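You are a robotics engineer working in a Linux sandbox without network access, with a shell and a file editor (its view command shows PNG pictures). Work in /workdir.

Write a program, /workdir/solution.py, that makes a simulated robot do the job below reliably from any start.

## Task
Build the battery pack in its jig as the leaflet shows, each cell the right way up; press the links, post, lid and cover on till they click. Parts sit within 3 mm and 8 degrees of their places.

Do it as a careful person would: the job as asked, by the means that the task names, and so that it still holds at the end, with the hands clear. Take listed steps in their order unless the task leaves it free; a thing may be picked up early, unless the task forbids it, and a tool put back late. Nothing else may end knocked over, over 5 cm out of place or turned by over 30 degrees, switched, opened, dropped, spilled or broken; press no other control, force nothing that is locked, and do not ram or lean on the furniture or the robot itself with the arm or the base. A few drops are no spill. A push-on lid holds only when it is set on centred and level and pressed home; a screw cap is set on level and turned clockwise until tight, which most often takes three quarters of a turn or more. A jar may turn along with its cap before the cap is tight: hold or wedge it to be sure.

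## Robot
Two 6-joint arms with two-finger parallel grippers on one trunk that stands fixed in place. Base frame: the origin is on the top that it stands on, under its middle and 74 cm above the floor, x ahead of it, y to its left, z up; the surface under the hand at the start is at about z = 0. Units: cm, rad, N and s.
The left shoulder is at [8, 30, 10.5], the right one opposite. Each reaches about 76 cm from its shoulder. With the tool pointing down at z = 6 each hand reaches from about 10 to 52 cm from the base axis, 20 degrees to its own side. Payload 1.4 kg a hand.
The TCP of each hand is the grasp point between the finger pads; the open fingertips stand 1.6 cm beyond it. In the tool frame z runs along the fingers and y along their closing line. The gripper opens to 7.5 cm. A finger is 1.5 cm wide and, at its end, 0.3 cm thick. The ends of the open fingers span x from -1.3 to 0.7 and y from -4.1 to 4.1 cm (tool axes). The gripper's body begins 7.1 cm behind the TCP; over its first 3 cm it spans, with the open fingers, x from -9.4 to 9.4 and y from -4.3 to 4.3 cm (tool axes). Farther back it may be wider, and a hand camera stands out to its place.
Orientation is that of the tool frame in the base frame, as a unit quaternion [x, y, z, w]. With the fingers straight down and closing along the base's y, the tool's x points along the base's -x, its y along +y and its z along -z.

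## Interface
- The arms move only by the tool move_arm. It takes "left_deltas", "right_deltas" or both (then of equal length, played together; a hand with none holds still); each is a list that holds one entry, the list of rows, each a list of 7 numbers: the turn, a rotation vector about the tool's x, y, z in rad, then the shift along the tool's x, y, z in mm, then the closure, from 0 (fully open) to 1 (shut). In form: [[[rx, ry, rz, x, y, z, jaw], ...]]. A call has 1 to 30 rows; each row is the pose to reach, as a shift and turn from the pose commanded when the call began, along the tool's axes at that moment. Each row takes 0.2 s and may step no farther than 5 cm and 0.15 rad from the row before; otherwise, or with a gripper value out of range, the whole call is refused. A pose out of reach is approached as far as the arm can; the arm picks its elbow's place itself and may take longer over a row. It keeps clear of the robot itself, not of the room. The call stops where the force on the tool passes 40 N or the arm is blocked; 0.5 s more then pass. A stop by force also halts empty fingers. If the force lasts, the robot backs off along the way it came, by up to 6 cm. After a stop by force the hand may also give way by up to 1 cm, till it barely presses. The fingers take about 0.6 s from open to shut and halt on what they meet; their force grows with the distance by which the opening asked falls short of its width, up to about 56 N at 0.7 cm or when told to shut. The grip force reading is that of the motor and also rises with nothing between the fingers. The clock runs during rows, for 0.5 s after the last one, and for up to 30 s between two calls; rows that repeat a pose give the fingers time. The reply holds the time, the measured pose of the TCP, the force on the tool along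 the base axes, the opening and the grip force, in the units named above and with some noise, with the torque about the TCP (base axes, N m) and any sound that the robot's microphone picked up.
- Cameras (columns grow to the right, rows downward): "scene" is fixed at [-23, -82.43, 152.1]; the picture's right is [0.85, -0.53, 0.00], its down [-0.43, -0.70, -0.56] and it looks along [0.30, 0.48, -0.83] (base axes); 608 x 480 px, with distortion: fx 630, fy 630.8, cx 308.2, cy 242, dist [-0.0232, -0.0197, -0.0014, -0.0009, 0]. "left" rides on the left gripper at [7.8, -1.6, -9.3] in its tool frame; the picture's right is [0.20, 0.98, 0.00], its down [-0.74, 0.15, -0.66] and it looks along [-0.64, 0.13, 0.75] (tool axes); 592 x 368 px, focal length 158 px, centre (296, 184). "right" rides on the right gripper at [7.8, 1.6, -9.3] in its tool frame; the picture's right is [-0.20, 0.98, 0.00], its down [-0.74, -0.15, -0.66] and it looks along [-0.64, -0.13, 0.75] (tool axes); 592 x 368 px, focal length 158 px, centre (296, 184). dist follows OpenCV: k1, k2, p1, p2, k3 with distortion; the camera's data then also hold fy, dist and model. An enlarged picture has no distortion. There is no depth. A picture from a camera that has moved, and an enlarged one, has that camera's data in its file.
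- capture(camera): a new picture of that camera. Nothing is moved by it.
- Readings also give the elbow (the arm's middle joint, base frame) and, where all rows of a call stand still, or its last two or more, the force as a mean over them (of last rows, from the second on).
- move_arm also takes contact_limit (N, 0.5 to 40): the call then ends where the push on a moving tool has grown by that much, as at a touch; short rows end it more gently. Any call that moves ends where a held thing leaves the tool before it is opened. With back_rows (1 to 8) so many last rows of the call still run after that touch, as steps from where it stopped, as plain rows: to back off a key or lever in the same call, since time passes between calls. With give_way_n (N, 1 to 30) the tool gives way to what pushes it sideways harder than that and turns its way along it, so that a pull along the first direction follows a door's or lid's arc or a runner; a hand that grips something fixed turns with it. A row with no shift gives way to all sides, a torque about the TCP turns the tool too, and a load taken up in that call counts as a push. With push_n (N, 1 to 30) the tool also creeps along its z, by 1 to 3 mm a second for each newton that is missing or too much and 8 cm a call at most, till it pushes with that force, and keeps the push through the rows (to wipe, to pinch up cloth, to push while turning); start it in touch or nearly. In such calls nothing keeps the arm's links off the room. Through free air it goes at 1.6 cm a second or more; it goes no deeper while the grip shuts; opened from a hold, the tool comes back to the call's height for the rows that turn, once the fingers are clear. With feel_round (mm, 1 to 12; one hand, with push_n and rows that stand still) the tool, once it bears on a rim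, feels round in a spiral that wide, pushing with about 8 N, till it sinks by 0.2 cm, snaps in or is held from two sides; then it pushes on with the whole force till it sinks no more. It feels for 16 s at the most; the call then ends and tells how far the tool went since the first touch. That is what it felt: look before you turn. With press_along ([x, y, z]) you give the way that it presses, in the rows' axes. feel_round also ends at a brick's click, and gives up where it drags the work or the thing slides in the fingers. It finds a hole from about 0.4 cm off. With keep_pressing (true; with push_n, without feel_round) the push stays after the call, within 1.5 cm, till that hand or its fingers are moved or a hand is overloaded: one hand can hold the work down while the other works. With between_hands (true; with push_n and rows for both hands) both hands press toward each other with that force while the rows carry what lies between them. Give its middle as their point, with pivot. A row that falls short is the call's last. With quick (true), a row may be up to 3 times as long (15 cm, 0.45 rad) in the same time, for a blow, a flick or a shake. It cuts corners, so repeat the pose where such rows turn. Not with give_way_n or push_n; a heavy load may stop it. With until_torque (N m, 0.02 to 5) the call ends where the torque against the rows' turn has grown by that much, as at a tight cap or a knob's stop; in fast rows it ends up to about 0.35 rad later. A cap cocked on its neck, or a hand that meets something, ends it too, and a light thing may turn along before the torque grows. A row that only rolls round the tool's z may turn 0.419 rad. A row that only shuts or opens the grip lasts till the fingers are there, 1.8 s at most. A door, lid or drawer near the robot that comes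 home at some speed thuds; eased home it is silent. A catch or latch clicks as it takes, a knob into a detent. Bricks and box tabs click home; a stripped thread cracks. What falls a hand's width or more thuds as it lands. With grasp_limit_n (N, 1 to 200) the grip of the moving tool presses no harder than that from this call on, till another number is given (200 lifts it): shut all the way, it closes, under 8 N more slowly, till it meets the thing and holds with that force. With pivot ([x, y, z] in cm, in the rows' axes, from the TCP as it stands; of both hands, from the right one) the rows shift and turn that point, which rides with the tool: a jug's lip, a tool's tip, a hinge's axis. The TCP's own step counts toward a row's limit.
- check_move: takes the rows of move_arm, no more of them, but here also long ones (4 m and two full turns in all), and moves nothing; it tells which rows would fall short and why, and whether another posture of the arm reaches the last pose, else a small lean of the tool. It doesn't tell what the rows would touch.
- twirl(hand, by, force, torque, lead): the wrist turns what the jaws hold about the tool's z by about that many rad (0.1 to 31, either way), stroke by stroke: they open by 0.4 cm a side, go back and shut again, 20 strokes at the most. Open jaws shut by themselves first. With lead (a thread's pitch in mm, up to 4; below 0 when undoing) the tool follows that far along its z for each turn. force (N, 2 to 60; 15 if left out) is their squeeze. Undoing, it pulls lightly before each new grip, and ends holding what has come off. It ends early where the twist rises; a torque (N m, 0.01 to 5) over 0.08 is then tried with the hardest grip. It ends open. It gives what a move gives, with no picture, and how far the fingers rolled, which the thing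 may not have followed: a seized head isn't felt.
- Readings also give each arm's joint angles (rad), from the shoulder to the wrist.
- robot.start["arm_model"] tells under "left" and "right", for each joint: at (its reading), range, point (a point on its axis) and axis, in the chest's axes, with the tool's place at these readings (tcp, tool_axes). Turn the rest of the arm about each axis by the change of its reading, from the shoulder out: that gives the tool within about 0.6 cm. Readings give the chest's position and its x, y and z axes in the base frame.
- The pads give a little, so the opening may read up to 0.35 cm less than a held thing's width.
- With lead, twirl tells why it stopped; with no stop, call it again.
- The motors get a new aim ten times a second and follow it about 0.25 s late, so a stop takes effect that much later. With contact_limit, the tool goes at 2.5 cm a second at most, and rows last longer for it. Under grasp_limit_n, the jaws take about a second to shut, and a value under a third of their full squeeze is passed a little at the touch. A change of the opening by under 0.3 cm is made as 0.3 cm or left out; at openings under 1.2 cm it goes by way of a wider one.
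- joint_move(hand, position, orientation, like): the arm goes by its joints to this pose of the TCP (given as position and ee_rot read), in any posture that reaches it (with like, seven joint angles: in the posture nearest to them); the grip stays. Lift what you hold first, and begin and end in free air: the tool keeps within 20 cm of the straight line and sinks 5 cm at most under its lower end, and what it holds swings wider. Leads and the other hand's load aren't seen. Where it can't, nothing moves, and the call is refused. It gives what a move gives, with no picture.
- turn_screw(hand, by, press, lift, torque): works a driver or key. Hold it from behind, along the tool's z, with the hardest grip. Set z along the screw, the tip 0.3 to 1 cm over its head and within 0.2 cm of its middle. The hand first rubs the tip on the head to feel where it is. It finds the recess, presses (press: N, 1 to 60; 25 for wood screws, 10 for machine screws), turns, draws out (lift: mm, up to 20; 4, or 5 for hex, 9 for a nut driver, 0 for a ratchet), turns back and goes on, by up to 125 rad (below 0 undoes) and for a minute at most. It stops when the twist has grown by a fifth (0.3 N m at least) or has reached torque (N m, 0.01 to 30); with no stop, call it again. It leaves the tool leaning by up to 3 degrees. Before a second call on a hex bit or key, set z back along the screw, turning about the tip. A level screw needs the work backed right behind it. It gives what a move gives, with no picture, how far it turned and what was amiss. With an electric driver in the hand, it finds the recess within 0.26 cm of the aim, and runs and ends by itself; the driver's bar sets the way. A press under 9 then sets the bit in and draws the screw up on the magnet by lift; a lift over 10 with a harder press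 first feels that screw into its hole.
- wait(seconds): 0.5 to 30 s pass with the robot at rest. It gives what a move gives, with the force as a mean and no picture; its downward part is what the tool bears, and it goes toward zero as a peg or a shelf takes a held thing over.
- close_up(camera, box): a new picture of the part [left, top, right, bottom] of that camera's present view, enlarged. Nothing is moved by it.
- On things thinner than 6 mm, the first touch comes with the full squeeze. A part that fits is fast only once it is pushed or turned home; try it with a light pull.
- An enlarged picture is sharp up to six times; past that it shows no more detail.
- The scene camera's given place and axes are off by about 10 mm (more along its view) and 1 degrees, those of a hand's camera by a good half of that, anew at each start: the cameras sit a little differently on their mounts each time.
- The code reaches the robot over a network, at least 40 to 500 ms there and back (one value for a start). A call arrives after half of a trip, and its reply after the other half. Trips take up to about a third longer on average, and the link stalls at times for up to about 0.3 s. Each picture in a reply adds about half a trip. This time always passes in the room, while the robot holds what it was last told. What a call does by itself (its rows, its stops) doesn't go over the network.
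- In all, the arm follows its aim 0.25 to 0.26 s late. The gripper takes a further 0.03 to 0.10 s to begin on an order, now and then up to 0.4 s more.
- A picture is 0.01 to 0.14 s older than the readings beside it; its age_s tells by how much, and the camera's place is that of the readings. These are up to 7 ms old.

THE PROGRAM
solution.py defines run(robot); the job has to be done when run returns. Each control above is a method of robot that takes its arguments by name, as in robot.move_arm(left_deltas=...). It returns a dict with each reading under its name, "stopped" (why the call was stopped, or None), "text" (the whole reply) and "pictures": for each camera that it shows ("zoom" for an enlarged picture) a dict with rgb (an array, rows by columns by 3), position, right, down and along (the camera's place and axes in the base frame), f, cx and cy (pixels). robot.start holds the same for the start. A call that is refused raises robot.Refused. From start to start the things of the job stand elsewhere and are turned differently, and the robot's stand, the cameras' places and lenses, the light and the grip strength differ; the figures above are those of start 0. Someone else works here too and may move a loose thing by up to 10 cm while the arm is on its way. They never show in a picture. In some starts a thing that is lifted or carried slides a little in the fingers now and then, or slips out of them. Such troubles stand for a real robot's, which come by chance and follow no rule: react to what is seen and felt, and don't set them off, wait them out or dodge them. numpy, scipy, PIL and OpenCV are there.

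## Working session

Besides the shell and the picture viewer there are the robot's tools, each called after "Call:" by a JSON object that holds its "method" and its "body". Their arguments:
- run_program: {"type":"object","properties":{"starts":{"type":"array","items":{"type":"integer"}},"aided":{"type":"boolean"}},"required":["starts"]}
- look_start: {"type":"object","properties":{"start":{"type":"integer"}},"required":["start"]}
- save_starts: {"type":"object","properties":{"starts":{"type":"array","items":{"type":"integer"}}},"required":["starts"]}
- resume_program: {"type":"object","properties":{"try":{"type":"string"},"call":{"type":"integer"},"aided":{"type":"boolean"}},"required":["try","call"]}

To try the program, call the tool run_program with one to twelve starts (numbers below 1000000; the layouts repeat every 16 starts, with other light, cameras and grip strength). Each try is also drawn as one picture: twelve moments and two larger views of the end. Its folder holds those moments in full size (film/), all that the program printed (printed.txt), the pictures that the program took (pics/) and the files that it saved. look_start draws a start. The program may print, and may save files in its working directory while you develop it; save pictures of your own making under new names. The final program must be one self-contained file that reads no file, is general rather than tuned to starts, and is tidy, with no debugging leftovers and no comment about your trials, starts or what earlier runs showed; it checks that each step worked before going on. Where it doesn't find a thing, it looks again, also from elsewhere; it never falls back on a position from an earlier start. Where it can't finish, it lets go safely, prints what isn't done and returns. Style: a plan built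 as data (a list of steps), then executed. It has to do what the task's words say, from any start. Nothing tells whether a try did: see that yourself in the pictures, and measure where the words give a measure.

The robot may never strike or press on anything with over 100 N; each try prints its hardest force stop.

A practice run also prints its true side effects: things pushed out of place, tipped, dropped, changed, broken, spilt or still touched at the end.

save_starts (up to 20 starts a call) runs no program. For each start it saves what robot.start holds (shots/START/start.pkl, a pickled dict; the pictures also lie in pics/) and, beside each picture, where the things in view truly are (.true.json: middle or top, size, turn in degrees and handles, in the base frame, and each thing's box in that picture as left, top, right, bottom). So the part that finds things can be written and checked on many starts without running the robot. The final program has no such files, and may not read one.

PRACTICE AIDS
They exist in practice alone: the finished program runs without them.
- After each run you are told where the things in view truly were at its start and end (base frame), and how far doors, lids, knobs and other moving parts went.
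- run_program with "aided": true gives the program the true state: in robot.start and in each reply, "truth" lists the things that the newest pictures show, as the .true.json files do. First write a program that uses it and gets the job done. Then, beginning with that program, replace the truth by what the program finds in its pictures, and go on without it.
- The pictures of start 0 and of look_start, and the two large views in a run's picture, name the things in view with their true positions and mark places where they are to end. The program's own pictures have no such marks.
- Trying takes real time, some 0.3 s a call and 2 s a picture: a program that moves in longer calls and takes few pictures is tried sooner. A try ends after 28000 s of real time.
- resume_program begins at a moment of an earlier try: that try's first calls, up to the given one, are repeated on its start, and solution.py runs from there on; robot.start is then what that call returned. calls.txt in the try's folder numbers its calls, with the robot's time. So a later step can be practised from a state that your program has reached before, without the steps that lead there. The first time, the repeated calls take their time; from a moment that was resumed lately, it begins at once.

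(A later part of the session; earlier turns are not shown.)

```bash
cd /workdir && wc -l src/*.py && cat src/i_skills.py
```

```text
  153 src/a_geometry.py
  137 src/b_shapes.py
  168 src/c_parts.py
  187 src/d_vision.py
  230 src/e_arm.py
  252 src/f_sight.py
  107 src/g_ground.py
  200 src/h_planner.py
  292 src/i_skills.py
   34 src/j_plan.py
 1760 total


# ---------------------------------------------------------------- doing the work

# Looks over the bench, as (heading, radius, height, roll): the ring is always taken, the rest while things are missing.
RING = [(heading, TUCKED_RADIUS, TUCKED_HEIGHT, 0) for heading in (1.25, 0.65, 0.05, -0.55)]
FARTHER = [(0.95, 32, 15, 0), (0.35, 32, 15, 0), (-0.25, 32, 15, 0), (-0.85, 28, 15, 0),
           (0.1, 38, 14, 1.5), (0.7, 38, 14, -1.5), (0.9, 22, 17, 1.7), (-0.2, 22, 17, -1.7)]
INWARD = [(heading, 17, 12.5, 0, -0.22) for heading in (1.2, 0.6, 0.0, -0.6)]
ATTEMPTS = 24
HARDEST_PUSH = 33
MARGIN = grid([-1, 1], [-1, 1], [0])


@dataclass
class Step:
    """Sets a part on its seat, a pose in the axes of the thing that takes it. At the entered height over
    its seat it is past every rim; it is then pressed till it clicks, or let go at one of the drops."""
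    name: str
    kind: Kind
    onto: Kind
    seat: np.ndarray
    entered: float
    clicks: bool = False
    drops: tuple = (0.0,)


def nearest_twin(kind, pose, grip, tool):
    """Of the tool poses that hold a part at this pose, the one most like a given one."""
    options = pose @ kind.twins @ grip
    return options[length(offset(tool, options)[:, :3]).argmin()]


class Builder(Sight):
    """Carries out steps."""

    def __init__(self, robot):
        super().__init__(robot)
        self.ground = Ground(self.arms)
        self.failures, self.last_seen = [], None

    def planner(self):
        standing = [thing for thing in self.known() if not isinstance(thing.holder, Arm)]
        return Planner(self.arms, Relief(self.ground, self.arms, standing), self.failures)

    def park(self, arm):
        if np.abs(arm.joints - tucked(arm, PARKED)).max() > 0.1:
            arm.follow(self.planner().route(arm, tucked(arm, PARKED)))

    def travel(self, arm, joints):
        for other in self.arms:
            if other is not arm:
                self.park(other)
        arm.follow(self.planner().route(arm, joints))

    def view(self, arm):
        """Takes in all that the camera shows: landmarks, things that have gone, things that were missing."""
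        picture = self.picture(arm)
        self.ground.pictures.append((arm, arm.joints, picture))
        distances = {thing: length(thing.middle() - arm.eye()[:3, 3]) for thing in self.known()}
        for thing, distance in distances.items():
            if thing.kind is not CELL and distance < 60 and self.in_view(arm, picture, thing)[0] > 0.5:
                if not self.tied(arm):
                    self.look(arm, thing)
                elif not thing.kind.grasps and distance < 45:
                    self.look(arm, thing, picture)
        if self.tied(arm):
            for thing in [thing for thing, distance in distances.items() if thing.loose and distance < 30]:
                share, paint = self.in_view(arm, picture, thing)
                if share > 0.7 and paint < 0.1:
                    self.find_again(arm, thing)
            self.discover(arm, picture)

    def find_again(self, arm, thing):
        """Measures a loose thing afresh; it counts as missing if it is not about where it was."""
        pose, self.last_seen, thing.pose = thing.pose, thing.middle(), None
        picture = self.picture(arm, (carry(pose, thing.shape.corners)[:, None] + MARGIN).reshape(-1, 3))
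        return self.identify(arm, picture, thing, self.last_seen, pose)

    def begin(self):
        for arm in self.arms:
            arm.follow([tucked(arm, PARKED / 2)])
        for arm in self.arms[::-1]:
            self.calibrate(arm)
            arm.open_to(0)
            for heading, *_ in RING:
                arm.follow([tucked(arm, heading)])
                self.view(arm)
        self.search(KINDS, [(arm, look) for arm in self.arms[::-1] for look in FARTHER])

    def search(self, kinds, looks):
        for arm, look in looks:
            if not any(self.missing(kind) for kind in kinds):
                return
            try:
                arm.open_to(0)
                self.travel(arm, backward(arm.side, over_table(arm.side, *look)))
                self.view(arm)
            except Trouble:
                continue

    def all_looks(self):
        """Every look of both arms, first those toward where a thing was last seen."""
        looks = [(arm, look) for arm in self.arms for look in RING + FARTHER + INWARD]
        if self.last_seen is None:
            return looks
        middles = [carry(over_table(arm.side, *look), np.array([[-9, 0, look[2]]]))[0] for arm, look in looks]
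        return [looks[index] for index in np.argsort(length(middles - self.last_seen))]

    def take(self, move):
        """Picks a thing up, unless a look from above shows that the plan no longer fits."""
        arm, thing, grasp = move.arm, move.thing, move.grasp
        arm.open_to(min(arm.gap, grasp.width + OPEN_TO_TAKE))
        self.travel(arm, raised(arm, arm.joints_for(move.tool), move.tool[Z, 3] + 7))
        arm.open_to(grasp.width + OPEN_TO_TAKE)
        self.view(arm)
        if thing.pose is None or length(thing.middle() - move.tool[:3, 3]) > thing.shape.radius + 3:
            return
        if not self.find_again(arm, thing):
            return self.view(arm)
        tool = nearest_twin(thing.kind, thing.place(), grasp.pose, move.tool)
        step = offset(move.tool, tool)
        if length(step[:3]) > 0.4 or length(step[3:]) > 3 or not self.planner().fits(arm, tool, grasp.width + OPEN_TO_TAKE):
            return
        arm.follow([arm.joints_for(shift(z=RETREAT) @ tool)])
        if not arm.feel_down(tool):
            raise Trouble(f"the fingers met something on their way to the {thing.kind.name}")
        arm.reach(tool, 0.18)
        arm.open_to(0)
        if abs(arm.gap - grasp.width) > 0.5:
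            arm.open_to(grasp.width + OPEN_TO_TAKE)
            raise Trouble(f"the fingers missed the {thing.kind.name}")
        slip = nudge(offset(arm.place(), tool) * [0, 1, 0, 1, 0, 1])
        arm.held, arm.width, thing.holder, thing.pose = thing, grasp.width, arm, slip @ inverse(grasp.pose)
        arm.rise(RETREAT)
        self.look_in_hand(arm)

    def look_in_hand(self, arm):
        thing, pose = arm.held, arm.held.pose
        for slack in (1, 3, 8):
            self.unsure(thing, pose, (0.02, 0.05 * slack, 0.02), (0.2 * slack ** 0.7, 0.05, 0.2 * slack ** 0.7))
            if self.look(arm, thing, edges=0.66):
                return
        raise Trouble(f"the {thing.kind.name} does not show in the fingers")

    def let_go(self, arm):
        arm.relax()
        thing, pose = arm.held, arm.held.place()
        arm.held = None
        self.lay(thing, pose)
        arm.open_to(arm.width + OPEN_TO_LEAVE)
        arm.rise(RETREAT)

    def set_down(self, move):
        """Leaves the held thing on the table."""
        arm, thing = move.arm, move.thing
        self.travel(arm, arm.joints_for(shift(z=RETREAT) @ move.tool))
        self.look_in_hand(arm)
        tool = nearest_twin(thing.kind, move.target, inverse(thing.pose), move.tool)
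        arm.slide(shift(z=0.6) @ tool)
        arm.slide(shift(z=-0.25) @ tool, pace=0.3, free=False)
        self.let_go(arm)
        self.lay(thing, move.target)

    def look_at_pack(self, arm, holder):
        """Measures the thing that takes a part."""
        base = self.one(BASE) if holder.kind is not JIG else holder
        picture = self.picture(arm, np.concatenate([carry(one.place(), one.shape.corners) for one in (base, holder)]))
        self.belief.loosen(holder, np.diag([0.001] * 3 + [0.02] * 3) ** 2 * bool(holder.holder))
        if not self.look(arm, holder, picture, edges=0.52) and not self.look(arm, holder, edges=0.52):
            raise Trouble(f"the {holder.kind.name} does not show clearly")

    def insert(self, move, step):
        """Lines the held part up over its seat, guides it in and presses it home; tells whether it tried."""
        arm, thing, holder = move.arm, move.thing, self.one(step.onto)
        hover = self.planner().hover(thing.kind, move.target)
        self.travel(arm, arm.joints_for(shift(z=hover - move.drop) @ move.tool))
        self.look_at_pack(arm, holder)
        self.look_in_hand(arm)
        seat = nearest_twin(thing.kind, holder.place() @ step.seat, inverse(thing.pose), move.tool)
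        if length(offset(move.tool, shift(z=move.drop) @ seat) / [0.1, 0.1, 0.1, 0.5, 0.5, 0.5]) > 1:
            return False
        arm.clicked = False
        arm.slide(shift(z=hover - 0.5) @ seat)
        arm.reach(shift(z=hover - 0.5) @ seat, 0.13)
        entered = self.ease_down(arm, seat, step.entered if step.clicks else move.drop + 0.12, step.entered)
        if not entered or (step.clicks and not self.press(arm, seat)):
            arm.slide(shift(z=hover) @ seat)
            raise Trouble(f"the {thing.kind.name} does not go home")
        self.let_go(arm)
        thing.holder, thing.pose = holder, step.seat
        return True

    @staticmethod
    def ease_down(arm, seat, goal, enough):
        """Works the held part down toward a height over its seat with a light push, and stirs where it
        sticks before it is deep enough."""
        stir, height = 0.0, arm.place()[Z, 3] - seat[Z, 3]
        while height > goal and stir < (0.8 if height > enough else 0.1) and not arm.clicked:
            before, lower = height, max(height - 0.8, goal - 0.25)
            if stir:
                arm.lean(shift(z=lower - 0.3) @ seat, stir)
            else:
                arm.slide(shift(z=lower) @ seat, pace=0.4, free=False)
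            height = arm.place()[Z, 3] - seat[Z, 3]
            stir = 0.0 if before - height > 0.3 else max(stir + 0.12, 0.25)
        return arm.clicked or height <= max(goal, enough)

    @staticmethod
    def press(arm, seat):
        """Pushes down harder and harder; tells whether something clicked."""
        for depth in np.arange(0.6, 9, 0.6):
            if arm.clicked or arm.push > HARDEST_PUSH:
                break
            arm.lean(shift(z=-depth) @ seat)
        return arm.clicked

    def inspect(self, arm, thing, step):
        """Checks that a part sits on its seat; if not, it counts as loose again."""
        arm.follow([raised(arm, arm.joints, arm.place()[Z, 3] + 3)])
        self.look_at_pack(arm, thing.holder)
        for slack in (1, 4):
            self.unsure(thing, step.seat, (0.02 * slack,) * 3, (0.06 * slack, 0.06 * slack, 0.25 * slack))
            if self.look(arm, thing):
                break
        else:
            if not step.clicks:
                self.last_seen, thing.pose, thing.holder = thing.middle(), None, None
                raise Trouble(f"the {thing.kind.name} is not where it was put")
        seen = offset(step.seat, thing.pose)
        if not step.clicks and (length(seen[:2]) > 0.1 or length(seen[3:]) > 0.45):
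            self.lay(thing, thing.place())
            raise Trouble(f"the {thing.kind.name} does not sit right")
        self.unsure(thing, step.seat, (0.005,) * 3, (0.03,) * 3)
        return seen

    def advance(self, step):
        """Makes one move toward a step's end; tells whether the step is done."""
        held = [arm.held for arm in self.arms if arm.held]
        if not held:
            self.search((step.kind, step.onto), self.all_looks())
            if self.missing(step.kind) or self.missing(step.onto):
                raise Hopeless(f"the {(self.missing(step.kind) or self.missing(step.onto))[0].kind.name} is not to be found")
        things = held or [thing for thing in self.all(step.kind) if thing.loose]
        move = self.planner().next_move(things, Goal(self.one(step.onto).place() @ step.seat, step.drops))
        try:
            if not held:
                self.take(move)
            elif not move.final:
                self.set_down(move)
            elif self.insert(move, step):
                self.inspect(move.arm, move.thing, step)
                return True
        except Trouble:
            self.failures.append(move)
            raise
        return False

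    def recover(self):
        """Takes stock after some trouble, and draws the hands back from the work."""
        for arm in self.arms:
            if arm.dropped():
                thing, arm.held = arm.held, None
                self.last_seen, thing.pose, thing.holder = thing.middle() * [1, 1, 0], None, None
            arm.relax()
            if arm.place()[Z, 3] < 10:
                arm.follow([raised(arm, arm.joints, arm.place()[Z, 3] + RETREAT)])

    def accomplish(self, step):
        self.failures, troubled = [], False
        for _ in range(ATTEMPTS):
            try:
                if troubled:
                    self.recover()
                troubled = False
                if self.advance(step):
                    return
            except Trouble as trouble:
                print(f"{step.name}: {trouble}")
                troubled = True
        raise Hopeless("too many tries")

    def finish(self):
        """Sets down whatever is still held, and parks both arms."""
        for arm in self.arms:
            with contextlib.suppress(Trouble, Hopeless):
                self.recover()
                if arm.held:
                    self.set_down(self.planner().nearest_stop(arm))
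        for arm in self.arms:
            with contextlib.suppress(Trouble):
                self.park(arm)
```

```bash
cd /workdir && cat src/j_plan.py && cat src/e_arm.py && cat dev/hooks.py dev/mk.sh dev/rs.py; cat tmp/fix.py
```

```text
# ---------------------------------------------------------------- the plan

HOLE_FLOOR, CELL_TOP = 0.3, 4.6
PLUS_UP = [hole for number, hole in enumerate(HOLES) if number % 4 in (1, 2)]
MINUS_UP = [hole for hole in HOLES if hole not in PLUS_UP]
CELL_DROPS = (0.0, 1.45, 1.8)

PLAN = [
    Step("base into the jig", BASE, JIG, shift(z=0.2), entered=0.35),
    Step("heat sensor into its hole", SENSOR, BASE, shift(*SENSOR_HOLE, 1.2), entered=1.0, drops=(0.0, 0.7)),
    *[Step(f"plus-up cell {number}", CELL, BASE, shift(*hole, HOLE_FLOOR), entered=1.9, drops=CELL_DROPS)
      for number, hole in enumerate(PLUS_UP, 1)],
    *[Step(f"minus-up cell {number}", CELL, BASE, shift(*hole, CELL_TOP) @ FLIPPED, entered=1.9, drops=CELL_DROPS)
      for number, hole in enumerate(MINUS_UP, 1)],
    *[Step(f"link {number}", LINK, BASE, shift(*fin, CELL_TOP), entered=0.45, clicks=True)
      for number, fin in enumerate(LINK_FINS, 1)],
    Step("terminal post", POST, BASE, shift(*POST_FIN, CELL_TOP), entered=0.45, clicks=True),
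    Step("lid", LID, BASE, shift(z=2.47), entered=0.4, clicks=True),
    Step("contact cover", COVER, POST, shift(z=2.6), entered=0.6, clicks=True),
]


def run(robot):
    builder, to_do = Builder(robot), list(PLAN)
    try:
        builder.begin()
        while to_do:
            builder.accomplish(to_do[0])
            to_do.pop(0)
    except (Trouble, Hopeless, robot.Refused) as trouble:
        print(f"Stopped: {trouble}. Not done: {', '.join(step.name for step in to_do)}.")
    builder.finish()


# ---------------------------------------------------------------- arms and things

# An arm's errors, as likely sizes: its foot's pose, joint offsets, play, the TCP, the camera's mount.
FOOT, OFFSETS, PLAY, TIP, MOUNT = slice(0, 6), slice(6, 12), slice(12, 18), slice(18, 21), slice(21, 27)
ARM_DOUBT = np.r_[[0.02] * 3, [0.7] * 3, [0.03] * 6, 0.0025, [0.0015] * 2, [0.003] * 3, 0.08, 0.02, 0.08,
                  [0.006] * 3, [0.55] * 3]
# How far each joint trails its command, and a stir in the plane that swells and dies away.
FRICTION = np.array([4, 13, 6.5, 3.5, 4, 5.5]) / 1000
STIR = np.sin(np.linspace(0.4, PI, 17)) * np.array([np.cos(1.15 * np.arange(17)), np.sin(1.15 * np.arange(17))])


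class Arm:
    """One arm. Poses given to it are true poses; it turns them into the robot's own by its errors."""

    def __init__(self, robot, side):
        self.robot, self.side = robot, side
        self.errors, self.slots = np.zeros(len(ARM_DOUBT)), None
        self.closure, self.clicked, self.held, self.width = 0.0, False, None, 0.0
        self.balance = self.table = None
        self.note(robot.start)
        self.aim = self.joints_at_look = self.joints

    def note(self, reply):
        pose = shift(*reply[self.side + "_position"])
        pose[:3, :3] = Rotation.from_quat(reply[self.side + "_ee_rot"]).as_matrix()
        self.joints = backward(self.side, pose)
        self.gap, self.push = reply[self.side + "_finger_gap"], reply[self.side + "_ft_force"][Z]

    def dropped(self):
        return self.held is not None and self.gap < 0.4

    def correct(self, step):
        self.errors += step

    def foot(self, errors):
        return shoulder(self.side) @ nudge(errors[..., FOOT]) @ inverse(shoulder(self.side))

    def axis(self):
        return (self.foot(self.errors) @ shoulder(self.side))[:2, 3]

    def place(self, joints=None, errors=None):
        """The true pose of the tool."""
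        joints = self.joints if joints is None else joints
        errors = self.errors if errors is None else errors
        tool = forward(self.side, joints + errors[..., OFFSETS] + errors[..., PLAY])
        return self.foot(errors) @ tool @ shift(*errors[..., TIP].T)

    def mount(self, errors=None):
        return camera_mount(self.side) @ nudge((self.errors if errors is None else errors)[..., MOUNT])

    def eye(self, joints=None):
        return self.place(joints) @ self.mount()

    def joints_for(self, poses):
        own = inverse(self.foot(self.errors)) @ poses @ shift(*-self.errors[TIP])
        return backward(self.side, own) - self.errors[OFFSETS] - self.errors[PLAY]

    def play(self, rows, **options):
        """Commands rows of joint angles; tells whether it got to the end without a touch."""
        for first in range(0, len(rows), 30):
            some = rows[first:first + 30]
            steps = offset(forward(self.side, self.aim), forward(self.side, some)) * [1, 1, 1, 10, 10, 10]
            deltas = [step + [self.closure] for step in steps.tolist()]
            reply = self.robot.move_arm(**{self.side + "_deltas": [deltas]}, **options)
            self.note(reply)
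            self.clicked |= any(sound in reply["text"].partition("heard:")[2] for sound in ("click", "snap"))
            stopped = reply["stopped"] or ("the arm fell short" if " short" in reply["text"] else "")
            self.aim = self.joints if stopped else some[-1]
            if "as much as was asked" in stopped:
                return False
            if stopped or self.dropped():
                raise Trouble(stopped or f"the {self.held.kind.name} has left the fingers")
        return True

    def spaced(self, path, pace):
        """Rows along a path of joint angles (a function of 0 to 1), easing in and out."""
        for count in itertools.count(2):
            share = np.linspace(0, 1, count)
            rows = path((share - 0.1 * np.sin(2 * PI * share))[:, None])
            poses = forward(self.side, rows)
            steps = offset(poses[:-1], poses[1:])
            if length(steps[:, :3]).max() < 0.11 and length(steps[:, 3:]).max() < pace:
                return rows[1:]

    def line(self, joints, pose, pace):
        start = self.place(joints)
        step = offset(start, pose)
        return self.spaced(lambda share: self.joints_for(start @ nudge(share * step)), pace)

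    def lead(self, rows, free=True, **options):
        """Moves through rows with each joint's command ahead of it by its friction. In free air, what
        is left over at the end tells how far the arm stands off its command."""
        if np.abs(self.aim - self.joints).max() > 0.04:
            self.relax()
        ahead, commands = self.aim - self.joints, []
        for before, row in zip([self.joints, *rows], rows):
            ahead = np.clip(ahead + 5 * (row - before), -FRICTION, FRICTION)
            commands.append(row + ahead)
        arrived = self.play(np.array(commands), **options)
        if arrived and free:
            self.aim = self.aim + 0.6 * (self.joints - rows[-1])
        return arrived

    def follow(self, stations):
        """Goes by the joints from station to station."""
        self.lead(np.concatenate([self.spaced(lambda share: start + share * (end - start), 3.6)
                                  for start, end in zip([self.joints, *stations], stations)]))

    def slide(self, pose, pace=1.0, **options):
        """Goes in a straight line; tells whether it got there."""
        return self.lead(self.line(self.joints, pose, pace), **options)

    def feel_down(self, pose):
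        """Goes down to a pose, unless it touches something twice at the same height."""
        touched = np.inf
        while not self.slide(pose, contact_limit=9) and self.place()[Z, 3] - pose[Z, 3] > 0.4:
            if touched - self.place()[Z, 3] < 0.25:
                return False
            touched = self.place()[Z, 3]
        return True

    def reach(self, pose, within):
        for _ in range(4):
            if length(self.place()[:3, 3] - pose[:3, 3]) > within:
                self.slide(pose)

    def rise(self, height):
        self.slide(shift(z=height) @ self.place())

    def lean(self, pose, stir=0.0):
        """Aims at a pose beyond what the tool touches, and stirs round it that far."""
        rows = self.line(self.aim, pose, 0.4)
        self.play(np.r_[rows, self.joints_for(shift(*stir * STIR) @ pose)] if stir else rows)

    def relax(self):
        start, end = self.aim, self.joints
        self.play(self.spaced(lambda share: start + share * (end - start), 1.0))

    def open_to(self, gap):
        closure = float(np.clip(1 - gap / FULL_GAP, 0, 1))
        if closure != self.closure:
            self.closure = closure
            self.play(self.aim[None])


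class Thing:
    """A thing on the bench. Its pose is in its holder's axes (a hand, or the thing that it is built
    onto), or the table's; it is None while the thing has to be looked for."""

    def __init__(self, kind):
        self.kind, self.shape = kind, kind.shape
        self.pose = self.holder = self.slots = None

    @property
    def loose(self):
        return bool(self.kind.grasps) and self.holder is None

    def place(self):
        return self.pose if self.holder is None else self.holder.place() @ self.pose

    def middle(self):
        return carry(self.place(), self.shape.middle[None])[0]

    def correct(self, step):
        if self.pose is not None:
            self.pose = self.pose @ nudge(step)


def doubt(pose, turns, shifts):
    """The spread of a pose in its own axes, for likely turns and shifts along the axes that it is given in."""
    back = np.kron(np.eye(2), pose[:3, :3].T) * np.r_[turns, shifts]
    return back @ back.T


class Belief:
    """A Kalman filter over the errors of the arms and the poses of the things."""

    def __init__(self, arms, things):
        self.members, size = [*arms, *things], 0
        for member in self.members:
            count = len(ARM_DOUBT) if member in arms else 6
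            member.slots, size = np.arange(size, size + count), size + count
        self.spread = np.zeros((size, size))
        for arm in arms:
            self.restart(arm, np.diag(ARM_DOUBT ** 2))

    def restart(self, member, spread):
        self.spread[member.slots] = self.spread[:, member.slots] = 0
        self.loosen(member, spread)

    def loosen(self, member, spread):
        self.spread[np.ix_(member.slots, member.slots)] += spread

    def forget_play(self, arm):
        """The farther an arm has gone since its last look, the less is known about its play."""
        way = length(arm.joints - arm.joints_at_look)
        kept = 0.85 * math.exp(-way / 0.4) if way > 1e-4 else 1.0
        slots, arm.joints_at_look = arm.slots[PLAY], arm.joints
        arm.errors[PLAY] *= kept
        self.spread[slots] *= kept
        self.spread[:, slots] *= kept
        self.spread[slots, slots] += (1 - kept ** 2) * ARM_DOUBT[PLAY] ** 2

    def expect(self, arm, thing):
        """The thing's pose for the arm's camera, how that hangs on the state, and its spread."""
        tiny, world = 1e-5, thing.place()
        seen = inverse(arm.eye()) @ world
        errors = arm.errors + tiny * np.eye(len(ARM_DOUBT))
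        tools = arm.place() if thing.holder is arm else arm.place(errors=errors)
        slopes = np.zeros((6, len(self.spread)))
        slopes[:, arm.slots] = offset(seen, inverse(tools @ arm.mount(errors)) @ world).T / tiny
        member = thing
        while isinstance(member, Thing) and member.slots is not None:
            place = member.place()
            slopes[:, member.slots] = offset(world, place @ nudge(tiny * np.eye(6)) @ inverse(place) @ world).T / tiny
            member = member.holder
        radius, sight = thing.shape.radius, inverse(seen)[:3, 3] - thing.shape.middle
        spread = slopes @ self.spread @ slopes.T + np.diag([(0.001 + 0.01 / radius) ** 2] * 3 + [1e-4] * 3)
        spread[3:, 3:] += np.outer(sight, sight) * (0.0005 + 0.008 / radius) ** 2
        return seen, slopes, spread

    def learn(self, slopes, spread, step, information):
        prior = np.linalg.inv(spread)
        gain = self.spread @ slopes.T @ prior
        self.spread -= gain @ (spread - np.linalg.inv(prior + information)) @ gain.T
        self.spread = (self.spread + self.spread.T) / 2
        for member in self.members:
            member.correct(gain[member.slots] @ step)


# ================================================================ development only
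import pickle, time, os
np.set_printoptions(precision=2, suppress=True, linewidth=220)
_out = open('out.txt', 'w'); _count = itertools.count(); os.makedirs('dbg', exist_ok=True); DEV = {}; FULL = list(PLAN)
def dbg(*a): print(*a, file=_out, flush=True)
def brief(T): return '(%.2f %.2f %.2f y%.1f t%.1f)' % (*T[:3, 3], math.degrees(math.atan2(T[1, 0], T[0, 0]) if abs(T[2, 2]) > .5 else math.atan2(T[1, 2], T[0, 2])), math.degrees(math.acos(np.clip(T[2, 2], -1, 1))))
_measure = Sight.measure
def measure(self, arm, picture, thing, others=None):
    s = _measure(self, arm, picture, thing, others); n = next(_count)
    im = np.ascontiguousarray(picture.rgb[:, :, ::-1]); oth = self.others(arm, thing) if others is None else others
    exp = s.pose @ inverse(nudge(s.evidence[2]))
    for M, col, sp in ((exp, (0, 255, 255), 12), (s.pose, (255, 0, 255), 4)):
        for u, v in np.rint(picture.project(carry(M, picture.outline(thing.shape, M, oth, sp)[0]))).astype(int): im[v, u:u + 2] = col
    text = '%d %s %s e%.2f p%.2f' % (n, arm.side[0], thing.kind.name, s.edges, s.paint)
    cv2.putText(im, text, (3, 14), 0, .5, (0, 255, 255), 1); cv2.imwrite('dbg/%04d.jpg' % n, im)
    dbg('  M', text, 'OK' if s.good else '--', brief(arm.eye() @ s.pose), 'step', s.evidence[2] * [57.3, 57.3, 57.3, 10, 10, 10])
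    return s
Sight.measure = measure
def save(w, name):
    r = w.robot; w.robot = None
    for a in w.arms: a.robot = None
    w.planner()
    st = dict(arms=[{k: v for k, v in a.__dict__.items() if k not in ('held',)} for a in w.arms], spread=w.belief.spread, heights=w.ground.heights,
              things=[(t.pose, None if t.holder is None else ('arm', w.arms.index(t.holder)) if t.holder in w.arms else ('thing', w.things.index(t.holder))) for t in w.things])
    pickle.dump(st, open(name, 'wb')); w.robot = r
    for a in w.arms: a.robot = r
_note = Arm.note
def note(self, reply):
    _note(self, reply); DEV['reply'] = reply
    if reply.get('truth'): DEV['truth'] = reply['truth']
Arm.note = note
_play = Arm.play
def play(self, rows, **o):
    try: return _play(self, rows, **o)
    finally:
        r = DEV['reply']; P = self.place(); snd = [l for l in r['text'].split('\n') if any(k in l for k in ('sound', 'click', 'thud', 'heard'))]
        dbg('  P %s t%.1f n%d' % (self.side[0], r['t'], len(rows)), P[:3, 3], 'off', (P[:3, 3] - self.place(rows[-1] if DEV.get('want') is None else DEV['want'])[:3, 3]) * 10, 'c' if DEV.pop('want', None) is None else 'w', 'F', np.round(r[self.side + '_ft_force']), 'g%.2f' % self.gap, (r['stopped'] or '')[:150].replace('the force on the tool changed by as much as was asked; the commanded pose now lies on the row', 'TOUCH')[:110], *snd)
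Arm.play = play
def traced(cls, name, show):
    f = getattr(cls, name)
    def g(self, *a, **k):
        t = time.process_time()
        try: r = f(self, *a, **k)
        except Trouble as e: dbg('TROUBLE in', name, e); raise
        s = show(self, a, r)
        if s is not None: dbg(name.upper(), s, 'cpu %.1f/%.0f' % (time.process_time() - t, time.process_time()))
        return r
    setattr(cls, name, g)
traced(Planner, 'next_move', lambda s, a, m: '%s %s %s w%.1f tool %s tilt %.0f %s drop %.2f final %s' % (m.arm.side, m.thing.kind.name, brief(m.thing.place()), m.grasp.width, m.tool[:3, 3], math.degrees(math.acos(min(1, -m.tool[2, 2]))), '' if m.target is None else brief(m.target), m.drop, m.final))
traced(Builder, 'view', lambda s, a, r: 'missing ' + ' '.join(t.kind.name for t in s.things if t.pose is None))
traced(Builder, 'inspect', lambda s, a, r: '%s %s' % (a[2].name, r * [57.3, 57.3, 57.3, 10, 10, 10]))
traced(Builder, 'accomplish', lambda s, a, r: save(s, 'state_%02d.pkl' % [x.name for x in FULL].index(a[0].name)) or a[0].name + ' ' + '=' * 30)
traced(Builder, 'begin', lambda s, a, r: save(s, 'state.pkl') or '')
_lead = Arm.lead
def lead(self, rows, *a, **o):
    DEV['want'] = rows[-1] if len(rows) <= 30 else None
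    return _lead(self, rows, *a, **o)
Arm.lead = lead
#!/bin/bash
cd /workdir; cat src/?_*.py "$@" > solution.py; python3 -c "
import time;t=time.time();exec(compile(''.join(open(f).read() for f in sorted(__import__('glob').glob('/workdir/src/?_*.py'))),'s','exec'));print('import %.1fs'%(time.time()-t))"; python3 -m py_compile solution.py; date
"""rs.py RUN INDEX : builds solution.py that resumes after PLAN[INDEX] (-1: after the survey) and prints the call to resume from"""
import sys,re,os,base64,zlib
run,idx=sys.argv[1],int(sys.argv[2])
data=open(run+('/state_%02d.pkl'%idx if idx>=0 else '/state.pkl'),'rb').read()
names=['base into','heat sensor']+['plus-up cell %d'%i for i in range(1,6)]+['minus-up cell %d'%i for i in range(1,6)]+['link %d'%i for i in range(1,5)]+['terminal','lid','contact']
t=None
for l in open(run+'/out.txt'):
    m=re.match(r'  P . t([\d.]+)',l)
    if m: t=float(m.group(1))
    if l.startswith('ACCOMPLISH '+names[idx] if idx>=0 else 'BEGIN'): break
calls=[l.split() for l in open(run+'/calls.txt') if 'move_arm' in l]
c=min(calls,key=lambda c:abs(float(c[1])-t))
open('/workdir/tmp/resume.py','w').write('''
import base64, zlib
def _begin(w):
    st = pickle.loads(zlib.decompress(base64.b64decode(%r)))
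    for a, d in zip(w.arms, st['arms']): d.pop('robot'); a.__dict__.update(d)
    w.belief.spread = st['spread']; w.ground.heights = st['heights']
    for t, (p, h) in zip(w.things, st['things']):
        t.pose = p; t.holder = None if h is None else (w.arms if h[0] == 'arm' else w.things)[h[1]]
    dbg('BEGIN')
Builder.begin = _begin
PLAN[:] = PLAN[%d:]
'''%(base64.b64encode(zlib.compress(data)),idx+1))
os.system('/workdir/dev/mk.sh dev/hooks.py tmp/resume.py '+' '.join(sys.argv[3:]));print('call',c,t)
_b2 = Builder.begin
def _b3(w):
    _b2(w)
    for t in w.things:
        if isinstance(t.holder, Thing): t.pose = min((s.seat for s in FULL if s.kind is t.kind), key=lambda s: length((s - t.pose)[:3, 3]))
Builder.begin = _b3
```

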